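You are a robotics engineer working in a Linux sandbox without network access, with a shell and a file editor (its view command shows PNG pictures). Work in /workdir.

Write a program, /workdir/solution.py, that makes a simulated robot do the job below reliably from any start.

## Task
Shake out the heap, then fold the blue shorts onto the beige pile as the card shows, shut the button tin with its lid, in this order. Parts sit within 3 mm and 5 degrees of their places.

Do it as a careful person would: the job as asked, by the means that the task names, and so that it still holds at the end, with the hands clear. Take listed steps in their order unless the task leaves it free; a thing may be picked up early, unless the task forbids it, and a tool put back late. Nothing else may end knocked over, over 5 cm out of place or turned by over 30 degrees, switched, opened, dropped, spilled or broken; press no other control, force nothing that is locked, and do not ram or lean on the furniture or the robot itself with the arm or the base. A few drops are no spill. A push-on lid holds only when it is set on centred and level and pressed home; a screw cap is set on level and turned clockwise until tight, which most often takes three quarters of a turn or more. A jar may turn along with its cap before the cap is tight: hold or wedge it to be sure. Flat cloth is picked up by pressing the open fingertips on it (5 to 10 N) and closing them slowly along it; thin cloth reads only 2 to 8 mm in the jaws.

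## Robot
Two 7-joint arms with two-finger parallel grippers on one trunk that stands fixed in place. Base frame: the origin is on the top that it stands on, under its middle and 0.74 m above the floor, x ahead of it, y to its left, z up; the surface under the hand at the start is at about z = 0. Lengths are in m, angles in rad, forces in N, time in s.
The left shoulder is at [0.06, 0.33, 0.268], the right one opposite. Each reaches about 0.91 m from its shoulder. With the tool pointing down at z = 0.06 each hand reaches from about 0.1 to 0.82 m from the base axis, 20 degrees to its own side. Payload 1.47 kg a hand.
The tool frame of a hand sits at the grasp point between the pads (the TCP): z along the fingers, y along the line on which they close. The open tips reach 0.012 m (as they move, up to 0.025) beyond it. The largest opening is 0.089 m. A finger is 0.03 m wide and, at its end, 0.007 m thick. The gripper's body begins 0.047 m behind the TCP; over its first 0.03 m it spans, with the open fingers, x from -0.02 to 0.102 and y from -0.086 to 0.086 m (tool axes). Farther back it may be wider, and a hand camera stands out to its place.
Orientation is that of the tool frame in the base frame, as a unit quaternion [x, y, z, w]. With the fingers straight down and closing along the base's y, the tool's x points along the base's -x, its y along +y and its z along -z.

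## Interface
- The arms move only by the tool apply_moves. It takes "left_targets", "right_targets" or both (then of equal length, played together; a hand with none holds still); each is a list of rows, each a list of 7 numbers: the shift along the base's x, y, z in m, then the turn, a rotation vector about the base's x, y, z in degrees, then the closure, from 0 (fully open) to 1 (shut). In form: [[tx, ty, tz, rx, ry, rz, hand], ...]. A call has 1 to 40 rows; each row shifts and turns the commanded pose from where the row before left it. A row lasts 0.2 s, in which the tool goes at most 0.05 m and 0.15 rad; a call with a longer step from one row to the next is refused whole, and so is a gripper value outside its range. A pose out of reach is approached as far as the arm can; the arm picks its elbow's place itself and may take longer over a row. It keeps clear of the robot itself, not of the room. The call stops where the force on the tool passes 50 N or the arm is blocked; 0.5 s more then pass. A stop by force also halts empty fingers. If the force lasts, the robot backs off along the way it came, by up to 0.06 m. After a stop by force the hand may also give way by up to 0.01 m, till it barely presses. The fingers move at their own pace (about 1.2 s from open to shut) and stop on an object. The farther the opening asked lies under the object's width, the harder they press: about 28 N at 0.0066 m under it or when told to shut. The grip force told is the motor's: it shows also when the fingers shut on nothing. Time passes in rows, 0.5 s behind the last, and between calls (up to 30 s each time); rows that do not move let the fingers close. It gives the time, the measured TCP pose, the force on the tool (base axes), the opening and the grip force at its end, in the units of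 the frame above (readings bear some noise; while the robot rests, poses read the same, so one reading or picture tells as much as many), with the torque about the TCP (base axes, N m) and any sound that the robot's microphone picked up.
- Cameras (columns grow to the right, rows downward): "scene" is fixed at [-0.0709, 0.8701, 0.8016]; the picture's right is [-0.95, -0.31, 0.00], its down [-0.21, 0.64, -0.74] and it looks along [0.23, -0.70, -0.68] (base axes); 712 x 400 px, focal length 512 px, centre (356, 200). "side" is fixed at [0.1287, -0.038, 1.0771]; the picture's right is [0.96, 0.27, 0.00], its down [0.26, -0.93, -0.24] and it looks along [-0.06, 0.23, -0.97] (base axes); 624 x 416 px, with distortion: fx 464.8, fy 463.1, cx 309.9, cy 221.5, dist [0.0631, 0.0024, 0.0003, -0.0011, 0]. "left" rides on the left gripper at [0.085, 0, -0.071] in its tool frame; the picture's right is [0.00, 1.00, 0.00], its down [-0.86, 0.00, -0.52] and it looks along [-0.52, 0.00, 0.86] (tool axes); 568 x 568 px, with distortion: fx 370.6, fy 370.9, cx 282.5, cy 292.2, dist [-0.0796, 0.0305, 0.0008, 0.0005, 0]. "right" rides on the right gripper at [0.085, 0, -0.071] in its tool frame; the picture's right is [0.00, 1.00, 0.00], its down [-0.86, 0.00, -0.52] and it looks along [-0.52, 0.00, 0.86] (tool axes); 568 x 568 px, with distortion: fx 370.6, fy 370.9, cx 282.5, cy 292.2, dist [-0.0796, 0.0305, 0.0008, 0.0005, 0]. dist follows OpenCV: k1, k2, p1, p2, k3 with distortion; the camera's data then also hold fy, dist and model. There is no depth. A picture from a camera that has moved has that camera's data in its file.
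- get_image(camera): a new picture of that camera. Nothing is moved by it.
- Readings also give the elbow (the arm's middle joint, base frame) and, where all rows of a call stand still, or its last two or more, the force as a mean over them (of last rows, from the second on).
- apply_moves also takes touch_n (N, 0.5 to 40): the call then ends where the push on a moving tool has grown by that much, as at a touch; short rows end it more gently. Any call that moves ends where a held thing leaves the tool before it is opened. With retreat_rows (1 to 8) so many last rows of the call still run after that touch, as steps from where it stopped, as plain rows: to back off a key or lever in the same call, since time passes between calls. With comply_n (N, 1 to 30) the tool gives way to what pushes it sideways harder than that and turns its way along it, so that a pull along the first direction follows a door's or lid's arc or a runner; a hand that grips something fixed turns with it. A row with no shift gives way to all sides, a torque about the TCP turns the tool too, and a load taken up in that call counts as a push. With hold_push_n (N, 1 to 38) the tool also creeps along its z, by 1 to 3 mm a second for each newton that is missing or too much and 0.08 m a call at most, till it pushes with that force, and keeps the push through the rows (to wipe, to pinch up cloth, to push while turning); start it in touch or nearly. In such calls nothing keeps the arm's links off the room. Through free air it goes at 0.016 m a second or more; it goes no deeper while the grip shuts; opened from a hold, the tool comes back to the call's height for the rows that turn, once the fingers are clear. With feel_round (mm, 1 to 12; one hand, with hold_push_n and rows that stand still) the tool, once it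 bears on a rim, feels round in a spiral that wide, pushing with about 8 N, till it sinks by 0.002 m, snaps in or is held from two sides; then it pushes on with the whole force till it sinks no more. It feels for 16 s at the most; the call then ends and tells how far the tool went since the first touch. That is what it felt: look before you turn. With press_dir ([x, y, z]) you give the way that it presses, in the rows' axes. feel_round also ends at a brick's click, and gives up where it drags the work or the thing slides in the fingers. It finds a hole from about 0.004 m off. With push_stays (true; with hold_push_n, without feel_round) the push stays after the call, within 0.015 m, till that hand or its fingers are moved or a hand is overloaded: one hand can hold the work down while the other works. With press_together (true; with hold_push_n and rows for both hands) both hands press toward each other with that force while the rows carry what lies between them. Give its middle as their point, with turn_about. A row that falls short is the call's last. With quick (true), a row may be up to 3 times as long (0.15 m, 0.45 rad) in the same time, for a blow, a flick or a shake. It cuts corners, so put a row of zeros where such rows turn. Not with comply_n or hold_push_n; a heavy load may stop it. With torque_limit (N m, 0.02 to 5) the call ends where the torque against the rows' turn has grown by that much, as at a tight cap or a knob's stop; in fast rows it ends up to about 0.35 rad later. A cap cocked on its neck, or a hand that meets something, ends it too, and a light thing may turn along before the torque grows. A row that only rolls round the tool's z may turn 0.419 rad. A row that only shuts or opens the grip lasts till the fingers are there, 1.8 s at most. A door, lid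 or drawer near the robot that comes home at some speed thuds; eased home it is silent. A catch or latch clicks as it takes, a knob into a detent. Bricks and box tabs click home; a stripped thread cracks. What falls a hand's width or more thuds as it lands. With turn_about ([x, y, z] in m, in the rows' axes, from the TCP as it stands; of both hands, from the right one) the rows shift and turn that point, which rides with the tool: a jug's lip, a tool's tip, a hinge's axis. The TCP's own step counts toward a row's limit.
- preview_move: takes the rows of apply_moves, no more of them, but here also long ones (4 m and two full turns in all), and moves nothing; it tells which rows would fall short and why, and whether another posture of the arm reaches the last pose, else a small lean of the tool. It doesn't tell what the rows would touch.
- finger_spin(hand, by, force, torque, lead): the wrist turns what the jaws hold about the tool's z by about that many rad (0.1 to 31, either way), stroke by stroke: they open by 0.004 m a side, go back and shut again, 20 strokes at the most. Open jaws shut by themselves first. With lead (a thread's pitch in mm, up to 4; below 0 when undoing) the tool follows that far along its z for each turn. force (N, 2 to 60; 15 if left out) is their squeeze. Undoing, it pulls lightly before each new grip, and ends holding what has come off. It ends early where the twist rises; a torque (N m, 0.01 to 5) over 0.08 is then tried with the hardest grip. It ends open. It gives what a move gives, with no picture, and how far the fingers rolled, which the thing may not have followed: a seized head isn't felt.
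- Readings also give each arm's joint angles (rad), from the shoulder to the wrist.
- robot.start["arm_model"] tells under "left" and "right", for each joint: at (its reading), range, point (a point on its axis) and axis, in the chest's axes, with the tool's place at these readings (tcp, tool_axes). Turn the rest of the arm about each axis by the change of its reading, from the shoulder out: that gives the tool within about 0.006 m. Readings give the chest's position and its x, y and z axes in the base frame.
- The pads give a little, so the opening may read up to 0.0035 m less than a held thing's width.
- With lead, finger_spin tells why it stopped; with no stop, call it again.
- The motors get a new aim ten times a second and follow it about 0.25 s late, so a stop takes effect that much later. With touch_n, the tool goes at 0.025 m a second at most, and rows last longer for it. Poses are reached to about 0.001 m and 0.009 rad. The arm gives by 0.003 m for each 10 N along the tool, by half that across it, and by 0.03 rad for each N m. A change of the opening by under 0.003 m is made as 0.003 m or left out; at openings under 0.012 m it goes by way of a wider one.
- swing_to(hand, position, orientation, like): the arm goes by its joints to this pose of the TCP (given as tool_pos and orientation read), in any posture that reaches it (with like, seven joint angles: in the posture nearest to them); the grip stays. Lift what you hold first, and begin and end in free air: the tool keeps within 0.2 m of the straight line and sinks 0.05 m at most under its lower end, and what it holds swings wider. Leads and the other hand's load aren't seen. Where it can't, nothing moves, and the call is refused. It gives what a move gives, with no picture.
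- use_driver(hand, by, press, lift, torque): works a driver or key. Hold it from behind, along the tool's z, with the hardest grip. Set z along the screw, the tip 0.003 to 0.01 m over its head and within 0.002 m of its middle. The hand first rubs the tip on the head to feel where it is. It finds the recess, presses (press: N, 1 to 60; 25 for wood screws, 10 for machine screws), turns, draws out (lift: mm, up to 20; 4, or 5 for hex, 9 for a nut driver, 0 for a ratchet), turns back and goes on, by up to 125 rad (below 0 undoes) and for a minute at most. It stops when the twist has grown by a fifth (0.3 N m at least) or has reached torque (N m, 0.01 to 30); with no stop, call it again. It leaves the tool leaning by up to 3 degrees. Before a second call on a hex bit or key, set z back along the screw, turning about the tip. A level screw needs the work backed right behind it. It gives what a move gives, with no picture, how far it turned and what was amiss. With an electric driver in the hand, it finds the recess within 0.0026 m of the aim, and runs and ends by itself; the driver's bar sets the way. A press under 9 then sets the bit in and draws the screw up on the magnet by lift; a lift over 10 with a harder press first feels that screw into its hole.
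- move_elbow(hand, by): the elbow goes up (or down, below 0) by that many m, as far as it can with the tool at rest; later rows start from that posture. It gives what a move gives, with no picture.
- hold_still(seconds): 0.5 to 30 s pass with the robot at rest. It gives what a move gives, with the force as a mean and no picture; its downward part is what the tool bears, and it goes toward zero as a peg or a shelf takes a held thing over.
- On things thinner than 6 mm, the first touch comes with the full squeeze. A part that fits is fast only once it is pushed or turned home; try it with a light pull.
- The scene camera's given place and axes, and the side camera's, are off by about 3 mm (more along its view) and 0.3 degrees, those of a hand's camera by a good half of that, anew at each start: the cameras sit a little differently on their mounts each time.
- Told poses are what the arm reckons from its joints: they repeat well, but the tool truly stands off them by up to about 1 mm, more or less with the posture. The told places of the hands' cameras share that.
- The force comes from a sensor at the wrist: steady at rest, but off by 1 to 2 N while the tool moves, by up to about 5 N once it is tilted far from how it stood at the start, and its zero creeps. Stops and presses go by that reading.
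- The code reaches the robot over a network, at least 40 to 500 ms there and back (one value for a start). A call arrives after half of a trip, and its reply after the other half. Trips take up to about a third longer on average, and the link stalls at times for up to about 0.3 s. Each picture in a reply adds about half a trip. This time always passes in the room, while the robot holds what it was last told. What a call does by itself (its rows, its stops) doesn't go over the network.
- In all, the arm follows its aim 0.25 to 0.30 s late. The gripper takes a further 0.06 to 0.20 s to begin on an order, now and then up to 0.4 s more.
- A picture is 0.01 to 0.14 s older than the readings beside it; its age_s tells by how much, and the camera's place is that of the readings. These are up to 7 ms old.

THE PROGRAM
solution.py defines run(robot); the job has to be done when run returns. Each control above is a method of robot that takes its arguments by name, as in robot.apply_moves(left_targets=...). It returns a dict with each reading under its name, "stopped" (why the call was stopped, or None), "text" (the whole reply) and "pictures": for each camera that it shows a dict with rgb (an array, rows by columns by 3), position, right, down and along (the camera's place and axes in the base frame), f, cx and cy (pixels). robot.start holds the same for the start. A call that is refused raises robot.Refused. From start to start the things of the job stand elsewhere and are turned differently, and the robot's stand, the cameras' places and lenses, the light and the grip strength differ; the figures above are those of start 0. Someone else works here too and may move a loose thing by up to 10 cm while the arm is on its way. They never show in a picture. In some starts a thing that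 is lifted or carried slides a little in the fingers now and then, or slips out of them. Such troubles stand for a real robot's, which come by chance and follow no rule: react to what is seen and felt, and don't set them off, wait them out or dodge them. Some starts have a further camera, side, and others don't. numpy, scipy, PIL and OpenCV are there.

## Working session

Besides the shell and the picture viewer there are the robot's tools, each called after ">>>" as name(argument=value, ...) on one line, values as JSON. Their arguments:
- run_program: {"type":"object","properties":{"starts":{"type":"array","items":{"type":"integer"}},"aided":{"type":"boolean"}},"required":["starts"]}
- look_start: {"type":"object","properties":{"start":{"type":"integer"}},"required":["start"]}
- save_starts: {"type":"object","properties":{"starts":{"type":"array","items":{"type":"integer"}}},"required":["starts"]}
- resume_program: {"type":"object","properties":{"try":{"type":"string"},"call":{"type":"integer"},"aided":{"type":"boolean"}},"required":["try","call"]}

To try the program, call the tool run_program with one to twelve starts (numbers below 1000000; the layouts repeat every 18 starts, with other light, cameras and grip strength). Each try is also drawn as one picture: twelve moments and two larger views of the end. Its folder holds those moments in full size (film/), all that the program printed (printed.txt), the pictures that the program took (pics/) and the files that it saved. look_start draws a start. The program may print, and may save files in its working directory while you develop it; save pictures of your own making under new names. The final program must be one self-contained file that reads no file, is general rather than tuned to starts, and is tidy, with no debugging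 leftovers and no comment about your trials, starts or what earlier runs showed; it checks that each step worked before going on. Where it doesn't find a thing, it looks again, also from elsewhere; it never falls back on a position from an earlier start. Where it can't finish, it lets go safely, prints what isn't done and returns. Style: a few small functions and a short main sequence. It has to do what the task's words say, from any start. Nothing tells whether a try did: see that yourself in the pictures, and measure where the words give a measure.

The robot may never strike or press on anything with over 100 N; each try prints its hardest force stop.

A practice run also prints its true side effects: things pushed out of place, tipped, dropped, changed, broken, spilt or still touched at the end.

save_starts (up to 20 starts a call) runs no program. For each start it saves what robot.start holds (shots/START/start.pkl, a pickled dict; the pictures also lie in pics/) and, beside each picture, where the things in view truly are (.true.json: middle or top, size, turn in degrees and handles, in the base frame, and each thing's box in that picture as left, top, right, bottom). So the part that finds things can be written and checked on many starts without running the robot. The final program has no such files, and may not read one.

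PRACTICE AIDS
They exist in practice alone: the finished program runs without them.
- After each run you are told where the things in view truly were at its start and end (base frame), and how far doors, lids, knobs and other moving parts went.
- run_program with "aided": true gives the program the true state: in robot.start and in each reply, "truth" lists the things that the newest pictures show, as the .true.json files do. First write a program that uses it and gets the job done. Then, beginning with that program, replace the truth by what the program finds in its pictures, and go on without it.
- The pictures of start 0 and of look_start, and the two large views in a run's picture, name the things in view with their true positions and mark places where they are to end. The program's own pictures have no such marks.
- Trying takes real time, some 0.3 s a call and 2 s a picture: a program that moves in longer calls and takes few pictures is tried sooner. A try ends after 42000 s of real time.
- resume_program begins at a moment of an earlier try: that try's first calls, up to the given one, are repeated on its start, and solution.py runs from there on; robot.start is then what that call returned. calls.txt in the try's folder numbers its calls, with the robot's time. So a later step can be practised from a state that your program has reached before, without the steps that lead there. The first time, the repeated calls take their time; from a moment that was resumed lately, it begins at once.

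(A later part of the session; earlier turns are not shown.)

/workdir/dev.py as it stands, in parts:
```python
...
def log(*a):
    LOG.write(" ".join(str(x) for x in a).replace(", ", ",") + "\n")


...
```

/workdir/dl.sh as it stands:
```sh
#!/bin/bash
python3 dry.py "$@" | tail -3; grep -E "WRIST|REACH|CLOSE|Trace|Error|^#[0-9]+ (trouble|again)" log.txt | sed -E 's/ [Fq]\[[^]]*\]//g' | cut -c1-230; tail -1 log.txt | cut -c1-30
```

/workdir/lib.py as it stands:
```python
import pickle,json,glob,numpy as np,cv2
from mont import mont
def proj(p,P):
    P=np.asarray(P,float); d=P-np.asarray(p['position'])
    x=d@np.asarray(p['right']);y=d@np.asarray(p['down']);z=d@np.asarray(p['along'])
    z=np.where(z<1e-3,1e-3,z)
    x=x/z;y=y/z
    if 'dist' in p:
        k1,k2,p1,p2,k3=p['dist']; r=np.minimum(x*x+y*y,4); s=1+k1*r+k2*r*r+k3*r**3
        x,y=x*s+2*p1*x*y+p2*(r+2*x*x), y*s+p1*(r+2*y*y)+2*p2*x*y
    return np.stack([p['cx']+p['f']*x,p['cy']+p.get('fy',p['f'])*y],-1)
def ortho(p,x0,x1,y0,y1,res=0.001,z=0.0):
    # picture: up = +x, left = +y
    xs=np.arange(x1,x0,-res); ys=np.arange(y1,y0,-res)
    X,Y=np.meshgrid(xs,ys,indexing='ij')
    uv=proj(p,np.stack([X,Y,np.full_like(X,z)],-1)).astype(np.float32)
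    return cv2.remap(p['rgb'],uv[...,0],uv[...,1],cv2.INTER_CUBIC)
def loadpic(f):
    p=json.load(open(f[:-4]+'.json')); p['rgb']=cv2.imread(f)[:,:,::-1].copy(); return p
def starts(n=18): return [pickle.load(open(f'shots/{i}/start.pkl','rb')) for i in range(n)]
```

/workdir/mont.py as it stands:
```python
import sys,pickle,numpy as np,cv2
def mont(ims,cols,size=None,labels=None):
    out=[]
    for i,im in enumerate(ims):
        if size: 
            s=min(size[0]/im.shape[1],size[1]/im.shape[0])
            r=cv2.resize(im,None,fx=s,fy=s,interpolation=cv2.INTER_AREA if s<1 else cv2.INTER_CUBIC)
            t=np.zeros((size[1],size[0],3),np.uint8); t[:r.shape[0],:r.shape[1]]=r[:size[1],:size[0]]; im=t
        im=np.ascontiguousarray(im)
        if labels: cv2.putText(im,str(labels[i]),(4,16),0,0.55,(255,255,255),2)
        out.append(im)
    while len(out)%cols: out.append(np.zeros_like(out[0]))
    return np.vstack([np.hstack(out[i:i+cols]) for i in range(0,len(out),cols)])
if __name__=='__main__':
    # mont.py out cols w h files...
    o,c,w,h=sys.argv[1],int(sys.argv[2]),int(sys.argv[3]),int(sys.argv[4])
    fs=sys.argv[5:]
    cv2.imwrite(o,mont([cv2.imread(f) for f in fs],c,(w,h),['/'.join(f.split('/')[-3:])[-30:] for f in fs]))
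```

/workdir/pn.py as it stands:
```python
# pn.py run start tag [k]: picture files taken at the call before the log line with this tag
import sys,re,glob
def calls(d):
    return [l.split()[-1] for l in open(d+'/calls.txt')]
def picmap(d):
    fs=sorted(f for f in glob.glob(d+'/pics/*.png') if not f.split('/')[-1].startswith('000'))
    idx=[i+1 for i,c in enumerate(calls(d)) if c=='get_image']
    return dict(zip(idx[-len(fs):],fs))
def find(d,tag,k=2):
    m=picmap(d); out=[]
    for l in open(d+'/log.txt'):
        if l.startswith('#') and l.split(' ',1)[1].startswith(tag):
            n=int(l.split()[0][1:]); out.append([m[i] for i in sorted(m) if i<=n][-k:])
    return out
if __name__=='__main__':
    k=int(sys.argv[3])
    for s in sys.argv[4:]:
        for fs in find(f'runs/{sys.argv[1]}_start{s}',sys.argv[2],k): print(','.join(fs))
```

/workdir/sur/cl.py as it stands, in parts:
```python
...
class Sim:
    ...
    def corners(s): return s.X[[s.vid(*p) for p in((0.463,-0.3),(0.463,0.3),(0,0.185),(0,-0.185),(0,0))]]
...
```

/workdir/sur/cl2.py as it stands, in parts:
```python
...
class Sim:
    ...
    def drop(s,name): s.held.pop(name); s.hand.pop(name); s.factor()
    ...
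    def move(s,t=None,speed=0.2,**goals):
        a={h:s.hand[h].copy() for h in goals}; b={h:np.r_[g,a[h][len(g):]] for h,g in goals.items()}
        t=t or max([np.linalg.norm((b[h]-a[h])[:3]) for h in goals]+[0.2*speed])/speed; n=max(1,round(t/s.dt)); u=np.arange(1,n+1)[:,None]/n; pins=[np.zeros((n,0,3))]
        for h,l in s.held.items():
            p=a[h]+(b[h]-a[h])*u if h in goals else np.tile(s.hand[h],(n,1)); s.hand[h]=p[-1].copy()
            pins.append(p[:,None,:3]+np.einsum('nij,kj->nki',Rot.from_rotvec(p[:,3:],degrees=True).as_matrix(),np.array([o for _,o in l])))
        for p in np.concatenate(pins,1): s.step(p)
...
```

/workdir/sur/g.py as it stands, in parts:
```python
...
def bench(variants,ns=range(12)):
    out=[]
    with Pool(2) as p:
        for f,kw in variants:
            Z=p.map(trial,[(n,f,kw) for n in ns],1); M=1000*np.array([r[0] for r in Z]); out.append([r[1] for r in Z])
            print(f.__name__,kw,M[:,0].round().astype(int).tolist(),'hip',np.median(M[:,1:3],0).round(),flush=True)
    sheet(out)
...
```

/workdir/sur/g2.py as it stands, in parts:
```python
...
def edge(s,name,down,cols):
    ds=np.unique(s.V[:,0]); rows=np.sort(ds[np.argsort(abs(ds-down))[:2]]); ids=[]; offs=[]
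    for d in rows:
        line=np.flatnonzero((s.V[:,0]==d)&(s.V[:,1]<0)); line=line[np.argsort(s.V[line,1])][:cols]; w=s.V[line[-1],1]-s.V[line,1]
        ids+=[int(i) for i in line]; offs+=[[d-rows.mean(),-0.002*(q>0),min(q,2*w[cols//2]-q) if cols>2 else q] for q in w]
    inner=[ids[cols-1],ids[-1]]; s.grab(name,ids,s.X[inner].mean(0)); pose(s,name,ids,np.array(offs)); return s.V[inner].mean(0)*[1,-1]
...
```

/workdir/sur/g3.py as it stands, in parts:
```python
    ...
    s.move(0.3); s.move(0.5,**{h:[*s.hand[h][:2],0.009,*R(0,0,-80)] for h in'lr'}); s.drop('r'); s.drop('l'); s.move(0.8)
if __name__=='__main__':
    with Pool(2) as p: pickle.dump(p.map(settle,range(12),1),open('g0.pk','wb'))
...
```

View /workdir/v/a.png

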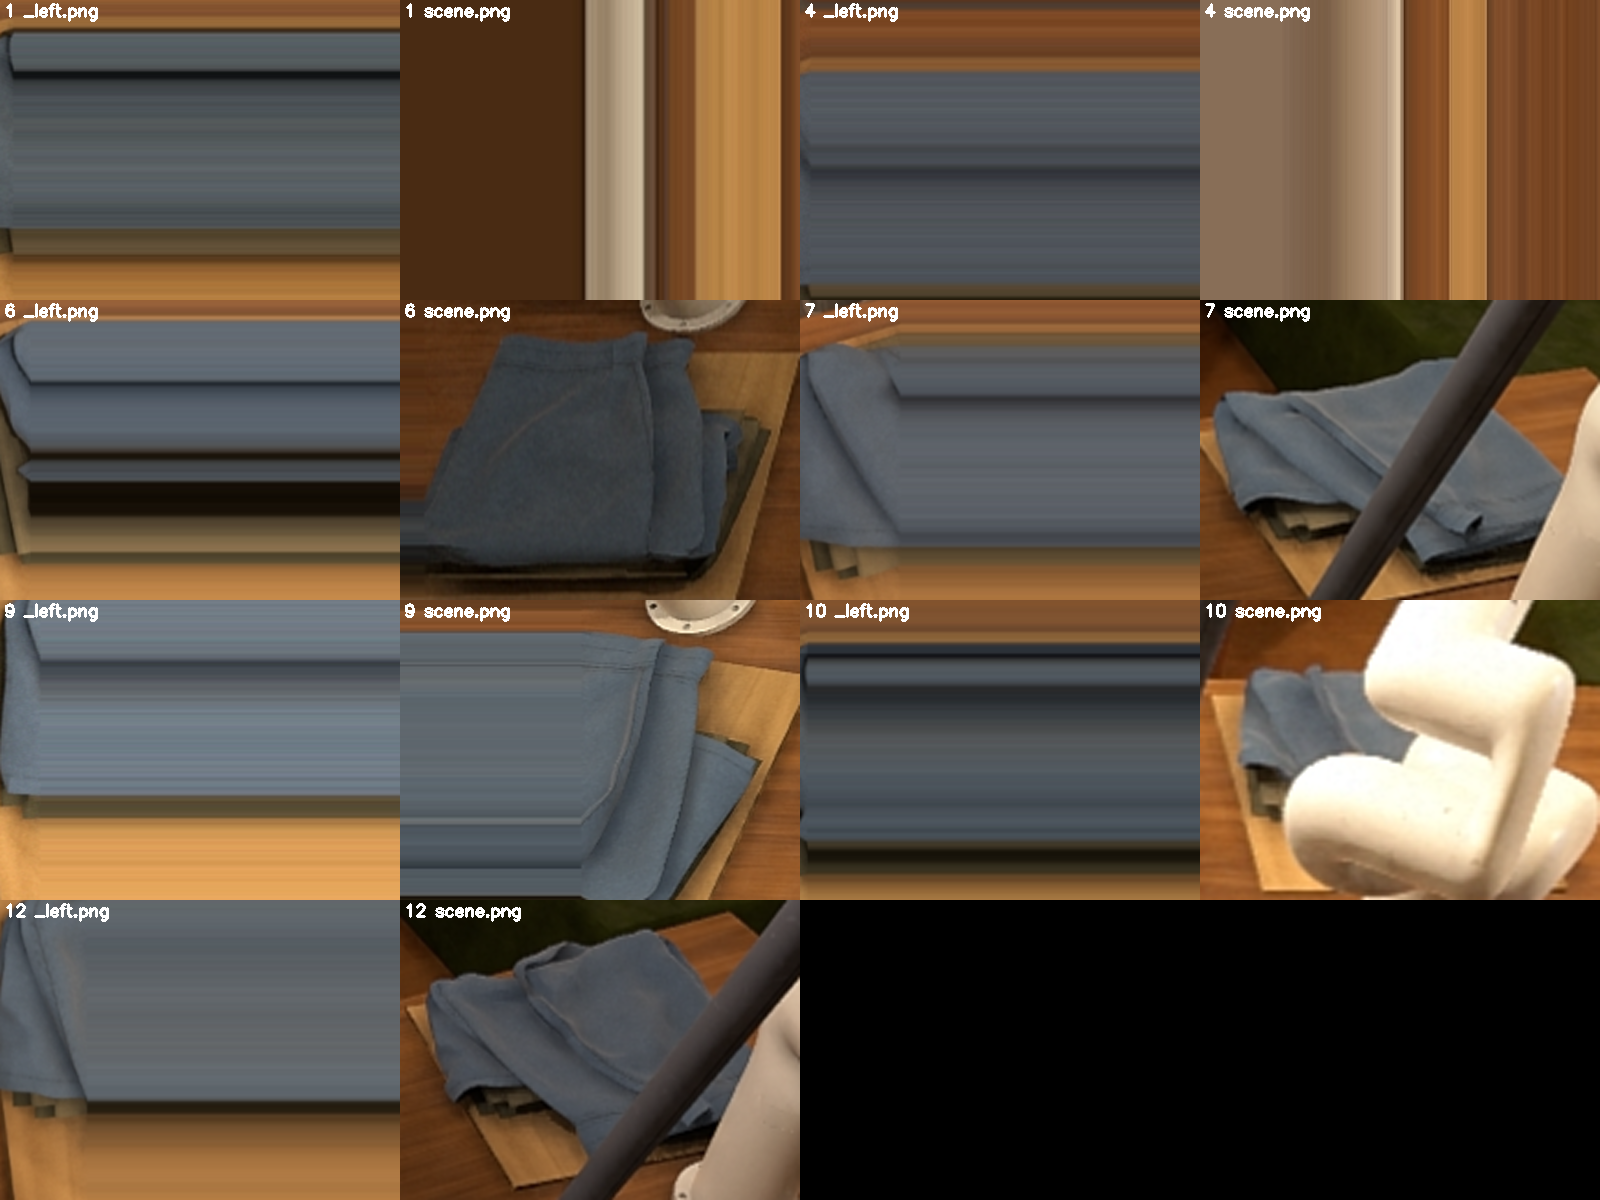

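```bash
cd /workdir; cat > gp.py <<'EOF'
# gp.py RUN hand starts: grip site of the H-fold over the survey picture
import sys,re,numpy as np,cv2
from lib import *
from pn import find
run,hand=sys.argv[1:3]; ims=[];lab=[]
for s in sys.argv[3:]:
    d=f'runs/{run}_start{s}'; L=open(d+'/log.txt').read().split('\n')
    i=[k for k,l in enumerate(L) if re.match(r'#\d+ seam taken',l)][0]
    at=eval(re.search(hand[0]+r' (\[.*?\])',L[i-1])[1]); w=re.findall(r'w([\d.]+)',L[i-1]); w2=re.findall(r' w([\d.]+)',L[i+1])
    n=sum(1 for l in L[:i] if re.match(r'#\d+ open',l))-1
    p=loadpic(find(d,'open',2)[n][1]); res=0.0004; r=0.07; z=at[2]-0.022
    im=np.ascontiguousarray(ortho(p,at[0]-r,at[0]+r,at[1]-r,at[1]+r,res,z)[...,::-1]).astype(np.uint8)
    c=int(r/res)
    for g in(-1,1): cv2.rectangle(im,(c+g*int(0.02/res),c-int(0.015/res)),(c+g*int(0.027/res),c+int(0.015/res)),(0,255,255),1)
    ims.append(im); lab.append(f'{s} w{w[hand=="right"]} > {w2[hand=="right"]}')
cv2.imwrite('v/a.png',mont(ims,4,None,lab))
EOF
python3 gp.py 022 right 0 8 11 17 1 4 6 7 9 10 12
```

```text
(no output)
```

View /workdir/v/a.png

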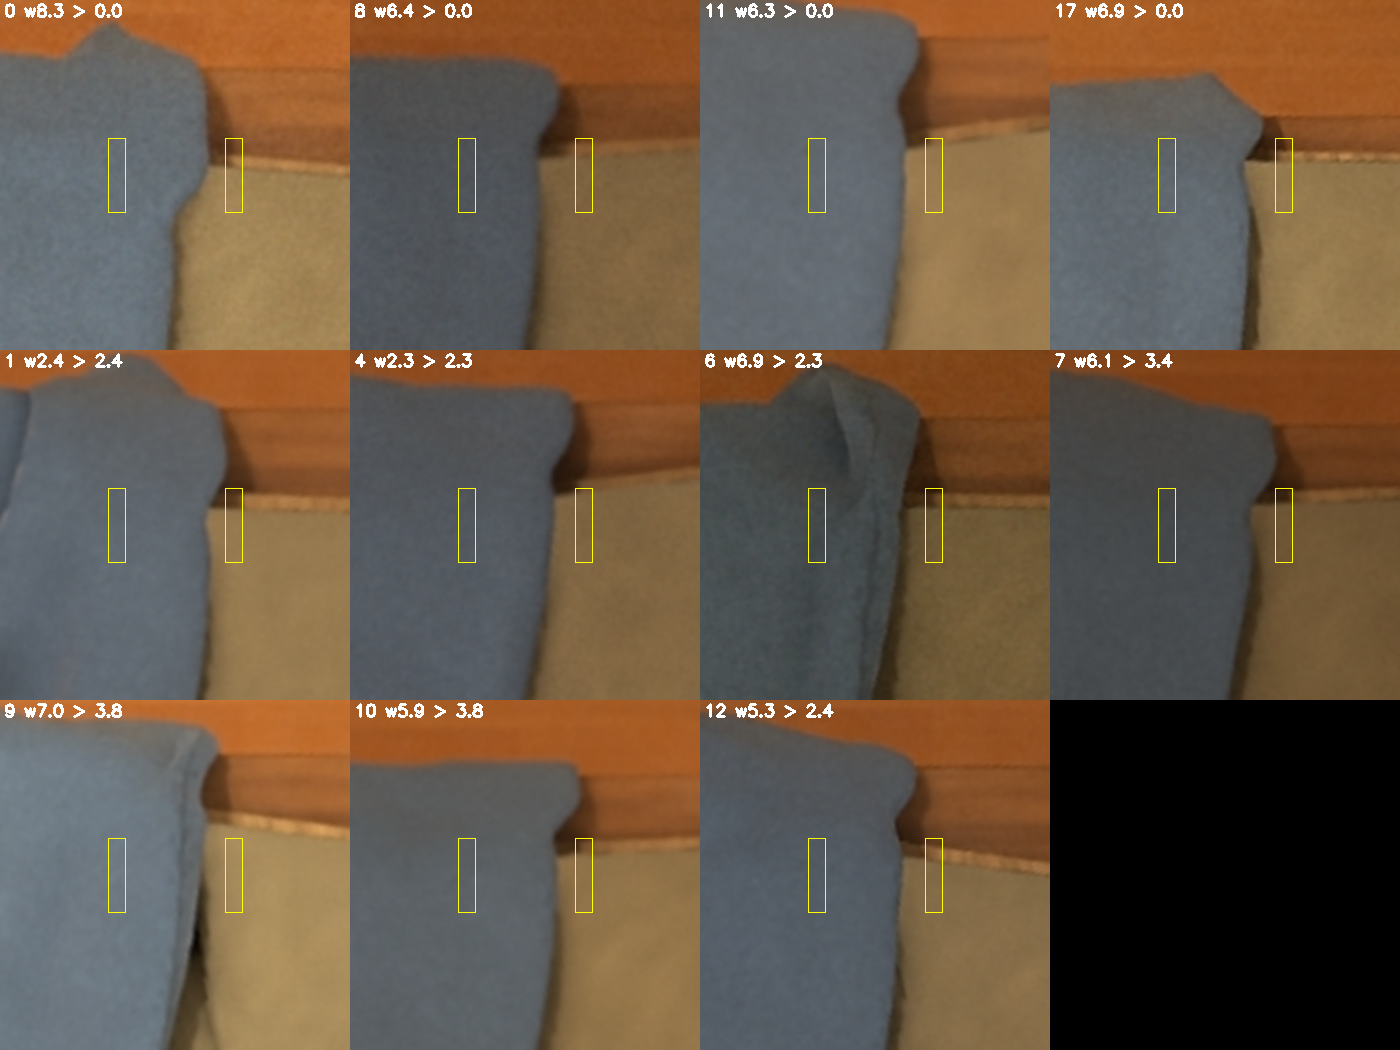

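```bash
cd /workdir; for s in 0 1 7 17 10 12; do echo "== $s"; awk '/ pressed w/{n++} {if(n==0){a=b;b=$0} else if(n==1&&c<2){if(c==0)print b; if(c==1)print; c++}}' runs/022_start$s/log.txt | sed -E 's/ F\[[^]]*\]//g' | cut -c1-330; done; echo; grep -B3 "does not get" runs/022_start8/log.txt | sed -E 's/TRUE.*//' | cut -c1-420 | head -5;  echo; awk '/ done pile/{n++} n>=1' runs/022_start12/log.txt | sed -E 's/ q\[[^]]*\]//g; s/TRUE.*//' | cut -c1-200 | sed -n 3,48p
```

```text
== 0
  #60 t121.6 r3452 | r [0.22,-0.05,0.028] w20.1 q[-0.42,-0.48,1.62,2.7,0.91,0.63,1.71]
  #63 t124.9 r3562 | l [0.173,0.136,0.027] w20.1 q[1.51,-0.42,-0.68,3.09,-0.63,0.46,2.61] | r [0.162,-0.045,0.028] w20.5 q[-0.11,-0.52,1.53,2.77,0.98,0.63,1.81]
== 1
  #62 t98.9 r2991 | r [0.221,-0.157,0.028] w20.1 q[0.38,-0.35,0.6,3.05,0.48,0.43,1.83]
  #65 t102.0 r3091 | l [0.173,0.1,0.028] w20.7 q[1.46,-0.25,-0.44,3.0,-0.3,0.37,2.48] | r [0.164,-0.138,0.032] w19.6 OFF [0.006,0.016,0.004] 0.04 q[0.63,-0.47,0.65,3.1,0.63,0.52,1.94]
== 7
  #62 t96.4 r3010 | r [0.244,-0.093,0.028] w20.1 q[-0.31,-0.29,1.37,2.81,0.65,0.48,1.74]
  #65 t98.7 r3102 | l [0.173,0.109,0.028] w20.9 q[1.54,-0.3,-0.58,3.02,-0.43,0.4,2.54] | r [0.166,-0.077,0.034] w20.1 OFF [0.006,0.015,0.006] 0.03 q[0.16,-0.46,1.24,2.9,0.91,0.56,1.82]
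== 17
  #68 t131.9 r3569 | r [0.225,-0.111,0.029] w20.1 q[-0.12,-0.39,1.25,2.89,0.81,0.52,1.67]
  #71 t136.4 r3716 | l [0.173,0.079,0.028] w20.1 q[1.25,-0.18,-0.11,2.95,-0.08,0.36,2.38] | r [0.174,-0.076,0.044] w20.1 OFF [0.013,0.036,0.016] 0.08 q[0.19,-0.51,1.17,2.92,0.98,0.58,1.74] stops so far: 1 stopped in row 6 (right hand): the arm was blocked; the commanded pose is now the measured one
== 10
  #66 t135.1 r3648 | r [0.223,-0.166,0.029] w19.9 q[0.3,-0.39,0.69,3.06,0.58,0.46,1.67]
  #69 t139.1 r3776 | l [0.174,0.051,0.028] w19.9 q[1.55,-0.1,-0.4,2.86,-0.12,0.36,2.44] | r [0.18,-0.136,0.04] w19.6 OFF [0.02,0.028,0.011] 0.13 q[0.47,-0.5,0.72,3.06,0.74,0.58,1.84] stops so far: 1 stopped in row 6 (right hand): the arm was blocked; the commanded pose is now the measured one
== 12
  #62 t95.8 r3101 | r [0.268,-0.104,0.028] w20.1 q[-0.55,-0.53,1.55,2.75,0.98,0.66,1.6]
  #65 t99.8 r3247 | l [0.174,0.112,0.028] w20.1 q[1.52,-0.32,-0.57,3.03,-0.46,0.4,2.57] | r [0.156,-0.038,0.039] w20.1 OFF [-0.004,0.06,0.011] 0.11 q[0.02,-0.58,1.44,2.81,1.14,0.64,1.67] stops so far: 1 stopped in row 13 (right hand): the arm was blocked; the commanded pose is now the measured one

  #139 t212.1 r5639 | l [0.284,0.125,0.393] w88.8 F[-0.1,-0.2,0.0] q[1.96,-1.17,-0.4,2.41,-0.91,1.69,1.23] | r [0.282,-0.238,0.392] w88.4 F[0.9,0.5,-0.4] q[1.74,-1.4,-0.25,2.48,-0.85,1.88,1.16] stops so far: 1
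#141 open origin [0.137,-0.059] angle 0.3 fit=0.8900528955141856 waist=0.3500057142390681 good=True 
  #142 t215.4 r5654 | l [0.178,-0.172,0.15] w40.4 F[-0.4,0.0,0.1] OFF [0.016,0.058,0.106] 0.34 q[3.06,-0.72,-1.62,2.23,-1.11,0.8,2.04] | r [0.447,-0.282,0.139] w40.0 F[0.7,0.1,-0.6] OFF [-0.002,-0.01,0.065] 0.33 q[1.64,-1.7,-1.28,2.38,-1.24,1.6,0.9] left hand out of reach,approached as far as the arm can: row 6 (row 6: joint 1 at its end (1 is at the shoulder); short by 0.065 m and 0.105 rad) stops so far: 1
#143 trouble the hand does not get to the cloth 
e hand does not get to the cloth")

  #102 t160.7 r4866 | l [0.327,0.161,0.395] w88.7 F[-0.3,-0.2,-0.1] stops so far: 1
  #103 t161.7 r4869 | r [0.28,-0.323,0.444] w88.7 F[0.2,0.2,-0.1] stops so far: 1
  #104 t163.6 r4875 | l [0.277,0.336,0.315] w88.7 F[0.1,0.2,0.3] stops so far: 1
#disc lid 1.00 [-1.3  0.2]
  #106 t166.9 r4905 | l [0.366,0.515,0.144] w88.7 F[-0.3,-0.2,-0.1] stops so far: 1
#disc lid 1.00 [0.8 2.5]
  #108 t170.3 r4926 | l [0.39,0.376,0.145] w88.7 F[0.1,0.9,0.3] stops so far: 1
#disc lid 1.00 [ 0.2 -0.8]
  #110 t172.5 r4936 | l [0.389,0.377,0.145] w20.1 F[0.1,0.6,0.1] stops so far: 1
  #111 t174.5 r4959 | l [0.379,0.446,0.084] w20.1 F[-0.3,0.4,-0.1] stops so far: 1
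  #112 t176.9 r4977 | l [0.379,0.446,0.05] w20.1 F[-0.5,0.4,0.9] OFF [0.001,0.001,0.02] 0.00 stops so far: 1 stopped in row 2 (left hand): the force on the tool changed by as much as was asked; the co
#lid top z 0.0500 at [0.3785 0.4449] tin [0.263,0.492,0.018] lid [0.378,0.444,0.016] 0
  #114 t177.9 r4985 | l [0.378,0.446,0.065] w20.1 F[0.0,0.3,-0.4] stops so far: 1
  #115 t181.3 r5021 | l [0.379,0.446,0.12] w54.7 F[0.3,0.2,-0.5] stops so far: 1
  #116 t182.7 r5066 | l [0.276,0.335,0.315] w54.4 F[0.5,0.4,-0.1] stops so far: 1
#disc tin 0.61 [-0.7 -1.4]
  #118 t186.1 r5117 | l [0.25,0.56,0.145] w54.4 F[0.0,0.0,-0.1] stops so far: 1
#disc tin 0.81 [0.8 1.9]
  #120 t189.3 r5142 | l [0.274,0.421,0.145] w54.4 F[0.6,0.3,-0.2] stops so far: 1
#disc tin 0.71 [-0.3 -1. ]
  #122 t191.5 r5165 | l [0.262,0.493,0.074] w54.4 F[0.1,0.2,-0.1] stops so far: 1
  #123 t193.3 r5180 | l [0.263,0.493,0.056] w54.4 F[-0.3,0.3,-0.4] OFF [-0.001,0.0,0.016] 0.00 stops so far: 1 stopped in row 1 (left hand): the force on the tool changed by as much as was asked; the 
#lid set z 0.0564 at [0.2633 0.4925] tin [0.263,0.491,0.018] lid [0.257,0.489,0.044] 5
  #125 t194.8 r5189 | l [0.262,0.493,0.056] w74.8 F[-0.3,0.3,-0.2] stops so far: 1
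  #126 t197.0 r5203 | l [0.263,0.492,0.1] w20.1 F[-0.1,0.1,-0.2] stops so far: 1
  #127 t198.0 r5207 | l [0.263,0.493,0.086] w20.1 F[-0.2,0.3,0.1] stops so far: 1
  #128 t200.0 r5219 | l [0.263,0.493,0.061] w20.1 F[-0.4,0.3,-0.3] OFF [-0.0,0.0,0.031] 0.00 stops so far: 1 stopped in row 2 (left hand): the force on the tool changed by as much as was asked; the co
  #129 t201.6 r5230 | l [0.264,0.493,0.061] w20.7 F[-7.7,-2.9,23.9] stops so far: 1
#lid pressed z 0.0613 at [0.2633 0.4925] tin [0.264,0.492,0.018] lid [0.183,0.495,0.008] 180
  #131 t202.8 r5244 | l [0.264,0.492,0.112] w20.1 F[-0.1,0.4,-0.2] OFF [-0.0,-0.001,-0.008] 0.01 stops so far: 1
  #132 t204.0 r5264 | l [0.202,0.458,0.195] w20.1 F[-0.5,-0.1,-0.2] stops so far: 1
#disc lid 0.37 [70.9 -5. ]
#134 trouble the lid does not sit on the tin 
  #135 t205.6 r5296 | l [0.276,0.334,0.315] w20.1 F[0.4,0.3,-0.1] stops so far: 1
#disc lid 1.00 [ 1.4 -1.9]
  #137 t209.0 r5331 | l [0.172,0.562,0.144] w20.1 F[-0.2,-0.3,-0.1] stops so far: 1
#disc lid 0.99 [0.6 3.5]
  #139 t212.2 r5345 | l [0.195,0.425,0.144] w20.1 F[0.3,0.7,-0.1] stops so far: 1
#disc lid 0.99 [-0.3 -0.9]
  #141 t213.5 r5351 | l [0.195,0.425,0.145] w20.1 F[0.4,0.5,-0.2] stops so far: 1
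  #142 t215.3 r5364 | l [0.182,0.497,0.085] w20.1 F[-0.3,0.2,0.1] stops so far: 1
  #143 t218.5 r5383 | l [0.183,0.498,0.034] w20.1 F[0.4,0.6,0.5] stops so far: 1 stopped in row 2 (left hand): the force on the tool changed by as much as was asked; the commanded pose now lies on the
#lid top z 0.0341 at [0.1832 0.4963] tin [0.264,0.492,0.018] lid [0.183,0.495,0.008] 180
#145 trouble the lid is not where it was seen 
  #146 t220.4 r5426 | l [0.276,0.333,0.315] w20.1 F[0.2,0.6,0.0] stops so far: 1
#disc lid 1.00 [ 1.8 -2.6]
```

```bash
cd /workdir; for s in 4 11; do echo "== $s"; sed '/ trouble /q' runs/022_start$s/log.txt | grep -E "^#|Trouble" | sed -E 's/ q\[[^]]*\]//g; s/neck.*//' | cut -c1-200; done
```

```text
== 4
#20 hang left [0.349,0.051,0.637] bottom -0.031 TRUE [[0.431,0.064,0.002],[0.366,0.077,0.595],[0.374,0.156,0.18],[0.331,-0.06,0.001]] 
#22 hang left [0.349,0.051,0.714] bottom 0.034 TRUE [[0.436,0.044,0.045],[0.368,0.078,0.671],[0.404,0.156,0.258],[0.32,-0.033,0.064]] 
#24 hang left [0.349,0.052,0.758] bottom 0.085 TRUE [[0.433,0.053,0.088],[0.366,0.078,0.715],[0.395,0.158,0.302],[0.329,-0.042,0.108]] 
#29 tip [0.432,0.053,0.095] TRUE [[0.434,0.05,0.088],[0.366,0.077,0.715],[0.393,0.155,0.301],[0.329,-0.04,0.108]] 
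#31 before grip [0.432,0.046,0.174] w70.4 TRUE [[0.406,0.1,0.149],[0.361,0.072,0.775],[0.338,0.151,0.361],[0.34,-0.055,0.172]] 
#33 gripped [0.432,0.046,0.173] w2.9 TRUE [[0.416,0.094,0.14],[0.363,0.073,0.775],[0.356,0.159,0.362],[0.342,-0.044,0.169]] 
#42 hang right [0.35,0.05,0.76] bottom 0.173 TRUE [[0.373,0.06,0.715],[0.429,0.067,0.106],[0.29,0.134,0.152],[0.247,0.042,0.376]] 
#44 hang right [0.35,0.051,0.69] bottom 0.019 TRUE [[0.372,0.058,0.643],[0.421,0.066,0.033],[0.284,0.134,0.081],[0.241,0.042,0.307]] 
#46 hang right [0.35,0.051,0.75] bottom 0.173 TRUE [[0.372,0.059,0.705],[0.428,0.07,0.096],[0.286,0.136,0.143],[0.245,0.048,0.367]] 
#48 hang right [0.35,0.051,0.679] bottom 0.006 TRUE [[0.372,0.058,0.633],[0.425,0.071,0.024],[0.286,0.131,0.07],[0.241,0.04,0.297]] 
#50 hang right [0.35,0.051,0.754] bottom 0.173 TRUE [[0.373,0.059,0.708],[0.43,0.066,0.1],[0.288,0.136,0.145],[0.243,0.043,0.37]] 
#52 hang right [0.35,0.05,0.682] bottom 0.007 TRUE [[0.372,0.058,0.636],[0.422,0.074,0.026],[0.285,0.132,0.073],[0.241,0.038,0.299]] 
#54 hang right [0.35,0.051,0.755] bottom 0.173 TRUE [[0.373,0.06,0.71],[0.43,0.069,0.101],[0.289,0.136,0.146],[0.247,0.047,0.37]] 
#56 hang right [0.35,0.05,0.684] bottom 0.011 TRUE [[0.372,0.058,0.638],[0.422,0.072,0.028],[0.285,0.133,0.075],[0.244,0.043,0.301]] 
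#58 trouble the hanging shorts are not seen TRUE [[0.373,0.059,0.707],[0.428,0.069,0.098],[0.285,0.136,0.145],[0.243,0.043,0.369]] 
== 11
#20 hang left [0.349,0.051,0.638] bottom -0.043 TRUE [[0.42,0.036,0.002],[0.36,0.074,0.594],[0.408,0.109,0.195],[0.31,-0.035,0.005]] 
#22 hang left [0.349,0.05,0.715] bottom 0.044 TRUE [[0.429,0.02,0.06],[0.362,0.074,0.67],[0.414,0.11,0.274],[0.307,-0.036,0.082]] 
#24 hang left [0.349,0.05,0.749] bottom 0.086 TRUE [[0.425,0.022,0.092],[0.362,0.074,0.704],[0.408,0.112,0.307],[0.304,-0.039,0.116]] 
#29 tip [0.418,0.03,0.1] TRUE [[0.425,0.023,0.095],[0.361,0.074,0.704],[0.413,0.108,0.307],[0.304,-0.035,0.116]] 
#31 before grip [0.418,0.022,0.174] w69.9 TRUE [[0.429,0.083,0.153],[0.358,0.071,0.762],[0.388,0.124,0.362],[0.318,-0.046,0.189]] 
#33 gripped [0.418,0.023,0.174] w2.4 TRUE [[0.406,0.072,0.143],[0.357,0.07,0.762],[0.372,0.123,0.361],[0.328,-0.048,0.173]] 
#42 hang right [0.35,0.05,0.759] bottom 0.173 TRUE [[0.375,0.064,0.711],[0.433,0.065,0.111],[0.284,0.136,0.158],[0.251,0.049,0.381]] 
#44 hang right [0.35,0.05,0.689] bottom 0.020 TRUE [[0.373,0.06,0.639],[0.43,0.069,0.038],[0.277,0.124,0.086],[0.247,0.049,0.312]] 
#46 hang right [0.349,0.051,0.748] bottom 0.173 TRUE [[0.373,0.061,0.698],[0.429,0.066,0.097],[0.277,0.124,0.145],[0.247,0.047,0.37]] 
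#48 hang right [0.35,0.051,0.677] bottom 0.003 TRUE [[0.373,0.061,0.627],[0.428,0.073,0.025],[0.275,0.12,0.074],[0.249,0.044,0.299]] 
#50 hang right [0.35,0.05,0.754] bottom 0.173 TRUE [[0.374,0.061,0.705],[0.434,0.072,0.104],[0.279,0.131,0.151],[0.251,0.047,0.375]] 
#52 hang right [0.35,0.051,0.684] bottom 0.010 TRUE [[0.373,0.062,0.633],[0.432,0.076,0.032],[0.274,0.117,0.08],[0.249,0.044,0.306]] 
#54 hang right [0.349,0.051,0.754] bottom 0.173 TRUE [[0.374,0.062,0.704],[0.432,0.068,0.104],[0.281,0.127,0.15],[0.252,0.045,0.375]] 
#56 hang right [0.35,0.051,0.682] bottom 0.008 TRUE [[0.373,0.061,0.632],[0.433,0.076,0.031],[0.275,0.119,0.079],[0.246,0.043,0.305]] 
#58 trouble the hanging shorts are not seen TRUE [[0.375,0.062,0.706],[0.433,0.07,0.105],[0.281,0.131,0.152],[0.255,0.047,0.375]] 
```

```bash
cd /workdir/sur; cat cl2.py | head -120; cat > g4.py <<'EOF'
from g3 import *
def V(s,down=0.31,cols=(2,2),slack=0.005,top=(0.15,0.21),speed=0.2,way=WAY,short=0.012,bulge=(0,0,0,0,0),wait=0):
    c=s.corners(); o=np.array([c[2:,0].mean(),c[2,1]-0.185]); rest={h:edge(s,h,d,c)-[0,short] for h,d,c in zip('lr',(0.01,down),cols)}
    a={h:s.hand[h][:3].copy() for h in'lr'}; L=np.linalg.norm(rest['l']-rest['r'])-slack
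    for (u,z),b in zip(way,bulge):
        g={h:np.r_[a[h][:2]+u*(o+rest[h]-a[h][:2])+[b,0],0.012+0.04*(1-min(u,1))+z*(k-0.04)] for h,k in zip('lr',top)}
        q={'l':R(0,0,-20*min(1,2-2*u)),'r':R(0,5*u,10*u)}
        d=g['r']-g['l']; g['r'][0]=g['l'][0]+np.sqrt(L*L-d[1]**2-d[2]**2)
        s.move(speed=speed,**{h:[*g[h],*q[h]] for h in'lr'})
    s.move(0.3); s.move(0.5,**{h:[*s.hand[h][:2],0.009,*R(0,0,-80)] for h in'lr'}); s.drop('r'); s.drop('l'); s.move(0.8)
if __name__=='__main__':
    B=(0,0.01,0.04,0.04,0)
    bench([(V,dict(depth=0,down=d,bulge=b)) for d,b in((0.26,(0,)*5),(0.29,(0,)*5),(0.32,(0,)*5),(0.26,B),(0.29,B),(0.32,B))])
EOF
export OMP_NUM_THREADS=1 OPENBLAS_NUM_THREADS=1; time python3 g4.py
```

```text
"""my own rough cloth model (projective dynamics), for rehearsing hand paths"""
import numpy as np,cv2,time,copy,scipy.sparse as sp
from scipy.spatial import cKDTree
from scipy.spatial.transform import Rotation as Rot
src=open(__file__.replace('cl2','cl')).read()
exec(src[src.index('HALF='):src.index('K=16')]); exec(src[src.index('def sheet'):])
def cross(a,b): return a[:,[1,2,0]]*b[:,[2,0,1]]-a[:,[2,0,1]]*b[:,[1,2,0]]
def dot(a,b): return np.einsum('ij,ij->i',a,b)
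def nrm(a): return np.sqrt(dot(a,a))+1e-12
class Sim:
    def __init__(s,h=0.026,Lg=0.016,mu_t=0.3,mu_c=0.6,dt=0.0025,pile=(0.193,-0.531),air=2.0,ks=3,th=0.004,damp=0.6):
        s.V,s.T=V,T=mesh(h); s.N=N=len(V); s.pile=np.array(pile[:2]); s.__dict__.update(mu_t=mu_t,mu_c=mu_c,dt=dt,air=air,th=th,ks=ks,damp=damp,h=h)
        ed={}
        for t in T:
            for i in range(3): ed.setdefault(tuple(sorted((t[i],t[(i+1)%3]))),[]).append(t[(i+2)%3])
        E=np.array(list(ed)); s.L=nrm(V[E[:,0]]-V[E[:,1]])
        s.D=sp.csr_matrix((np.tile([1.,-1],len(E)),(np.repeat(np.arange(len(E)),2),E.ravel())),shape=(len(E),N)); s.Dt=(ks*s.D.T).tocsr()
        ar=lambda a,b,c:abs((b-a)[0]*(c-a)[1]-(b-a)[1]*(c-a)[0])/2
        cot=lambda a,b,c:(b-a)@(c-a)/(2*ar(a,b,c)); Q=np.zeros((N,N)); area=sum(ar(*V[t]) for t in T)
        for (a,b),o in ed.items():
            if len(o)==2:
                c,d=o; c01,c02,c03,c04=cot(V[a],V[b],V[c]),cot(V[a],V[b],V[d]),cot(V[b],V[a],V[c]),cot(V[b],V[a],V[d])
                k=np.array([c03+c04,c01+c02,-c01-c03,-c02-c04]); i=[a,b,c,d]; Q[np.ix_(i,i)]+=np.outer(k,k)/(ar(V[a],V[b],V[c])+ar(V[a],V[b],V[d]))
        s.A=np.eye(N)+ks*(s.D.T@s.D).toarray()+Q*Lg**3*9.81*dt*dt*N/area
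        rim=np.array([e for e,o in ed.items() if len(o)==1])
        s.S=np.vstack([np.repeat(np.arange(N)[:,None],3,1),rim[:,[0,1,1]],T]); s.W=np.vstack([np.tile([1.,0,0],(N,1)),np.tile([.5,.5,0],(len(rim),1)),np.full((len(T),3),1/3)])
        s.P=sp.csr_matrix((s.W.ravel(),(np.repeat(np.arange(len(s.S)),3),s.S.ravel())),shape=(len(s.S),N)); s.P.eliminate_zeros(); s.Pt=s.P.T.tocsr()
        s.SV=s.P@V; s.TV=V[T].mean(1); s.VT=sp.csr_matrix((np.ones(T.size),(T.ravel(),np.repeat(np.arange(len(T)),3))),shape=(N,len(T)))
        px,py=s.pile
        s.boxes=[(np.array(a),np.array(b),m) for a,b,m in(([-.3,-.65,-.7],[.497,.71,0],mu_t),([px-.02,py-.01,-.02],[px+.285,py+.335,.008],mu_t),([px,py,-.02],[px+.27,py+.196,.04],mu_c),([px+.075,py+.1,-.02],[px+.27,py+.297,.036],mu_c))]
        s.X=np.c_[V,np.zeros(N)]; s.v=np.zeros((N,3)); s.hand={}; s.held={}; s.shots=[]; s.t=0; s.n=0; s.keys=np.zeros(0,int); s.side=np.zeros(0); s.factor()
    def set(s,X): s.X=np.array(X,float); s.v[:]=0; s.n=0
    def factor(s):
        s.pin=np.array([i for l in s.held.values() for i,_ in l],int); A=s.A.copy(); A[s.pin,s.pin]+=300; s.inv=np.linalg.inv(A)
    def vid(s,d,o): return int(np.linalg.norm(s.V-[d,o],axis=1).argmin())
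    def grab(s,name,ids,at=None):
        at=s.X[ids].mean(0) if at is None else np.array(at,float); s.hand[name]=np.r_[at,0,0,0]; s.held[name]=[(i,s.X[i]-at) for i in ids]; s.factor()
    def drop(s,name): s.held.pop(name); s.hand.pop(name); s.factor()
    def under(s,p,z=-0.01,r=0.024):
        X=s.X; D=np.linalg.norm(X[:,:2]-p,axis=1)+(X[:,2]<z); out=[]
        for i in np.argsort(D):
            if D[i]<r and all(np.linalg.norm(s.V[i]-s.V[j])>0.06 for j in out): out.append(int(i))
        return out
    def bary(s,p,t):
        a,b,c=(s.X[s.T[t,k]] for k in range(3)); n=cross(b-a,c-a); l=nrm(n); n/=l[:,None]; r=p-a
        w1=dot(cross(r,c-a),n)/l; w2=dot(cross(b-a,r),n)/l
        return np.stack([1-w1-w2,w1,w2],1),n,dot(r,n)
    def pairs(s):
        Y=s.P@s.X; m=cKDTree(Y).sparse_distance_matrix(cKDTree(s.X[s.T].mean(1)),s.h*0.95,output_type='ndarray'); i,t=m['i'],m['j']
        k=nrm(s.SV[i]-s.TV[t])>s.h*1.9; i,t=i[k],t[k]; w,n,d=s.bary(Y[i],t); k=(w.min(1)>-0.12)&(abs(d)<0.012); i,t,w,n,d=i[k],t[k],w[k],n[k],d[k]
        keys=i*len(s.T)+t; side=np.sign(d)
        if len(s.keys):
            j=np.minimum(np.searchsorted(s.keys,keys),len(s.keys)-1); old=(s.keys[j]==keys)&(abs(d)<s.th); side[old]=s.side[j[old]]
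        o=np.argsort(keys); s.keys,s.side=keys[o],side[o]
        w=np.maximum(w,0); w/=w.sum(1)[:,None]; val=np.c_[s.W[i],-w]
        s.C=sp.csr_matrix((val.ravel(),np.c_[s.S[i],s.T[t]].ravel(),np.arange(len(i)+1)*6),shape=(len(i),s.N)); s.Ct=s.C.T.tocsr(); s.Ca=abs(s.Ct); s.cn=n*side[:,None]; s.cw=dot(val,val)
        s.near=[np.flatnonzero(((Y>a-0.02)&(Y<b+0.02)).all(1)) for a,b,_ in s.boxes]
        s.near=[(k,s.P[k]) for k in s.near]; s.near=[(k,P,P.T.tocsr()) for k,P in s.near]
        n=s.VT@cross(s.X[s.T[:,1]]-s.X[s.T[:,0]],s.X[s.T[:,2]]-s.X[s.T[:,0]]); s.vn=n/nrm(n)[:,None]
    def step(s,pins):
        if s.n%3==0: s.pairs()
        s.n+=1; dt=s.dt; X0=s.X; v=s.v*(1-s.damp*dt)-s.air*dt*dot(s.v,s.vn)[:,None]*s.vn; v[:,2]-=9.81*dt
        Y=X0+v*dt; X=Y.copy(); Y[s.pin]+=300*pins
        om,Xp=1,X
        for k in range(6):
            e=s.D@X; Xn=s.inv@(Y+s.Dt@(e*(s.L/nrm(e))[:,None]))
            om=1 if k==0 else 2/(2-0.86) if k==1 else 4/(4-0.86*om); X,Xp=om*(Xn-Xp)+Xp,X
        for _ in range(2):
            if len(s.cw):
                r=s.C@X; pen=np.clip(s.th-dot(r,s.cn),0,0.0004); rel=s.C@(X-X0); rel-=dot(rel,s.cn)[:,None]*s.cn
                f=(pen[:,None]*s.cn-rel*np.minimum(1,s.mu_c*pen/nrm(rel))[:,None])/s.cw[:,None]
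                load=np.maximum(s.Ca@((pen>0)*np.abs(1/np.sqrt(s.cw))),1); sc=(s.Ca.T@(1/load))/2
                X=X+s.Ct@(f*sc[:,None])
            for nb,((a,b,mu),(k,P,Pt)) in enumerate(zip(s.boxes,s.near)):
                if not len(k): continue
                p=P@X; g=p-np.clip(p,a,b); l=nrm(g); n=g/l[:,None]; ins=l<1e-9
                if ins.any():
                    dd=np.c_[b-p[ins],(p[ins]-a)[:,:2]]; j=dd.argmin(1); n[ins]=np.array([[1,0,0],[0,1,0],[0,0,1],[-1,0,0],[0,-1,0.]])[j]; l[ins]=-dd.min(1)
                pen=np.clip(s.th/2-l,0,0.002); rel=P@(X-X0)-(s.fv*dt if nb>3 else 0); rel-=dot(rel,n)[:,None]*n
                f=pen[:,None]*n-rel*np.minimum(1,mu*pen/nrm(rel))[:,None]
                X=X+(Pt@f)/np.maximum(Pt@(pen>0),0.5)[:,None]
        X[s.pin]=pins; s.v=(X-X0)/dt; s.X=X; s.t+=dt
    def move(s,t=None,speed=0.2,**goals):
        a={h:s.hand[h].copy() for h in goals}; b={h:np.r_[g,a[h][len(g):]] for h,g in goals.items()}
        t=t or max([np.linalg.norm((b[h]-a[h])[:3]) for h in goals]+[0.2*speed])/speed; n=max(1,round(t/s.dt)); u=np.arange(1,n+1)[:,None]/n; pins=[np.zeros((n,0,3))]
        for h,l in s.held.items():
            p=a[h]+(b[h]-a[h])*u if h in goals else np.tile(s.hand[h],(n,1)); s.hand[h]=p[-1].copy()
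            pins.append(p[:,None,:3]+np.einsum('nij,kj->nki',Rot.from_rotvec(p[:,3:],degrees=True).as_matrix(),np.array([o for _,o in l])))
        for p in np.concatenate(pins,1): s.step(p)
    def fingers(s,path,speed=0.1,gap=0.055,size=(0.012,0.03),mu=0.8):
        """two fingertips, apart along x, moved along a path of tip positions"""
        path=np.array(path,float); pins=s.X[s.pin].copy(); base=s.boxes[:4]; s.n=0
        for a,b in zip(path,path[1:]):
            n=max(1,round(np.linalg.norm(b-a)/speed/s.dt)); s.fv=(b-a)/n/s.dt
            for u in np.arange(1,n+1)/n:
                p=a+(b-a)*u; w=np.array([size[0]/2,size[1]/2,0])
                s.boxes=base+[(p+[g*gap/2,0,0]-w,p+[g*gap/2,0,0.08]+w,mu) for g in(-1,1)]; s.step(pins)
        s.boxes=base; s.n=0
    def save(s): return copy.deepcopy({k:getattr(s,k) for k in('X','v','hand','held','keys','side')})
    def load(s,st): s.__dict__.update(copy.deepcopy(st)); s.n=0; s.factor()
import textwrap
ns=dict(globals())
for a,b in(('    def corners','    def save'),('    def view','def sheet')): exec(textwrap.dedent(src[src.index(a):src.index(b)]),ns)
for k in('corners','tell','view'): setattr(Sim,k,ns[k])
V {'depth': 0, 'down': 0.26, 'bulge': (0, 0, 0, 0, 0)} [80, 49, 37, 38, 29, 26, 24, 95, 38, 44, 31, 36] hip [  4. -15.]
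V {'depth': 0, 'down': 0.29, 'bulge': (0, 0, 0, 0, 0)} [17, 20, 15, 48, 25, 11, 27, 31, 25, 19, 32, 19] hip [ 5. -6.]
V {'depth': 0, 'down': 0.32, 'bulge': (0, 0, 0, 0, 0)} [11, 19, 14, 25, 9, 26, 28, 19, 23, 13, 14, 15] hip [ 5. -5.]
V {'depth': 0, 'down': 0.26, 'bulge': (0, 0.01, 0.04, 0.04, 0)} [44, 49, 41, 72, 45, 96, 92, 39, 54, 44, 38, 36] hip [-15. -30.]
V {'depth': 0, 'down': 0.29, 'bulge': (0, 0.01, 0.04, 0.04, 0)} [25, 41, 14, 86, 34, 23, 31, 55, 28, 31, 34, 16] hip [ -7. -17.]
V {'depth': 0, 'down': 0.32, 'bulge': (0, 0.01, 0.04, 0.04, 0)} [27, 31, 21, 22, 18, 26, 34, 30, 25, 20, 42, 19] hip [-2. -8.]
real	1m58.703s
user	3m44.727s
sys	0m0.265s
```

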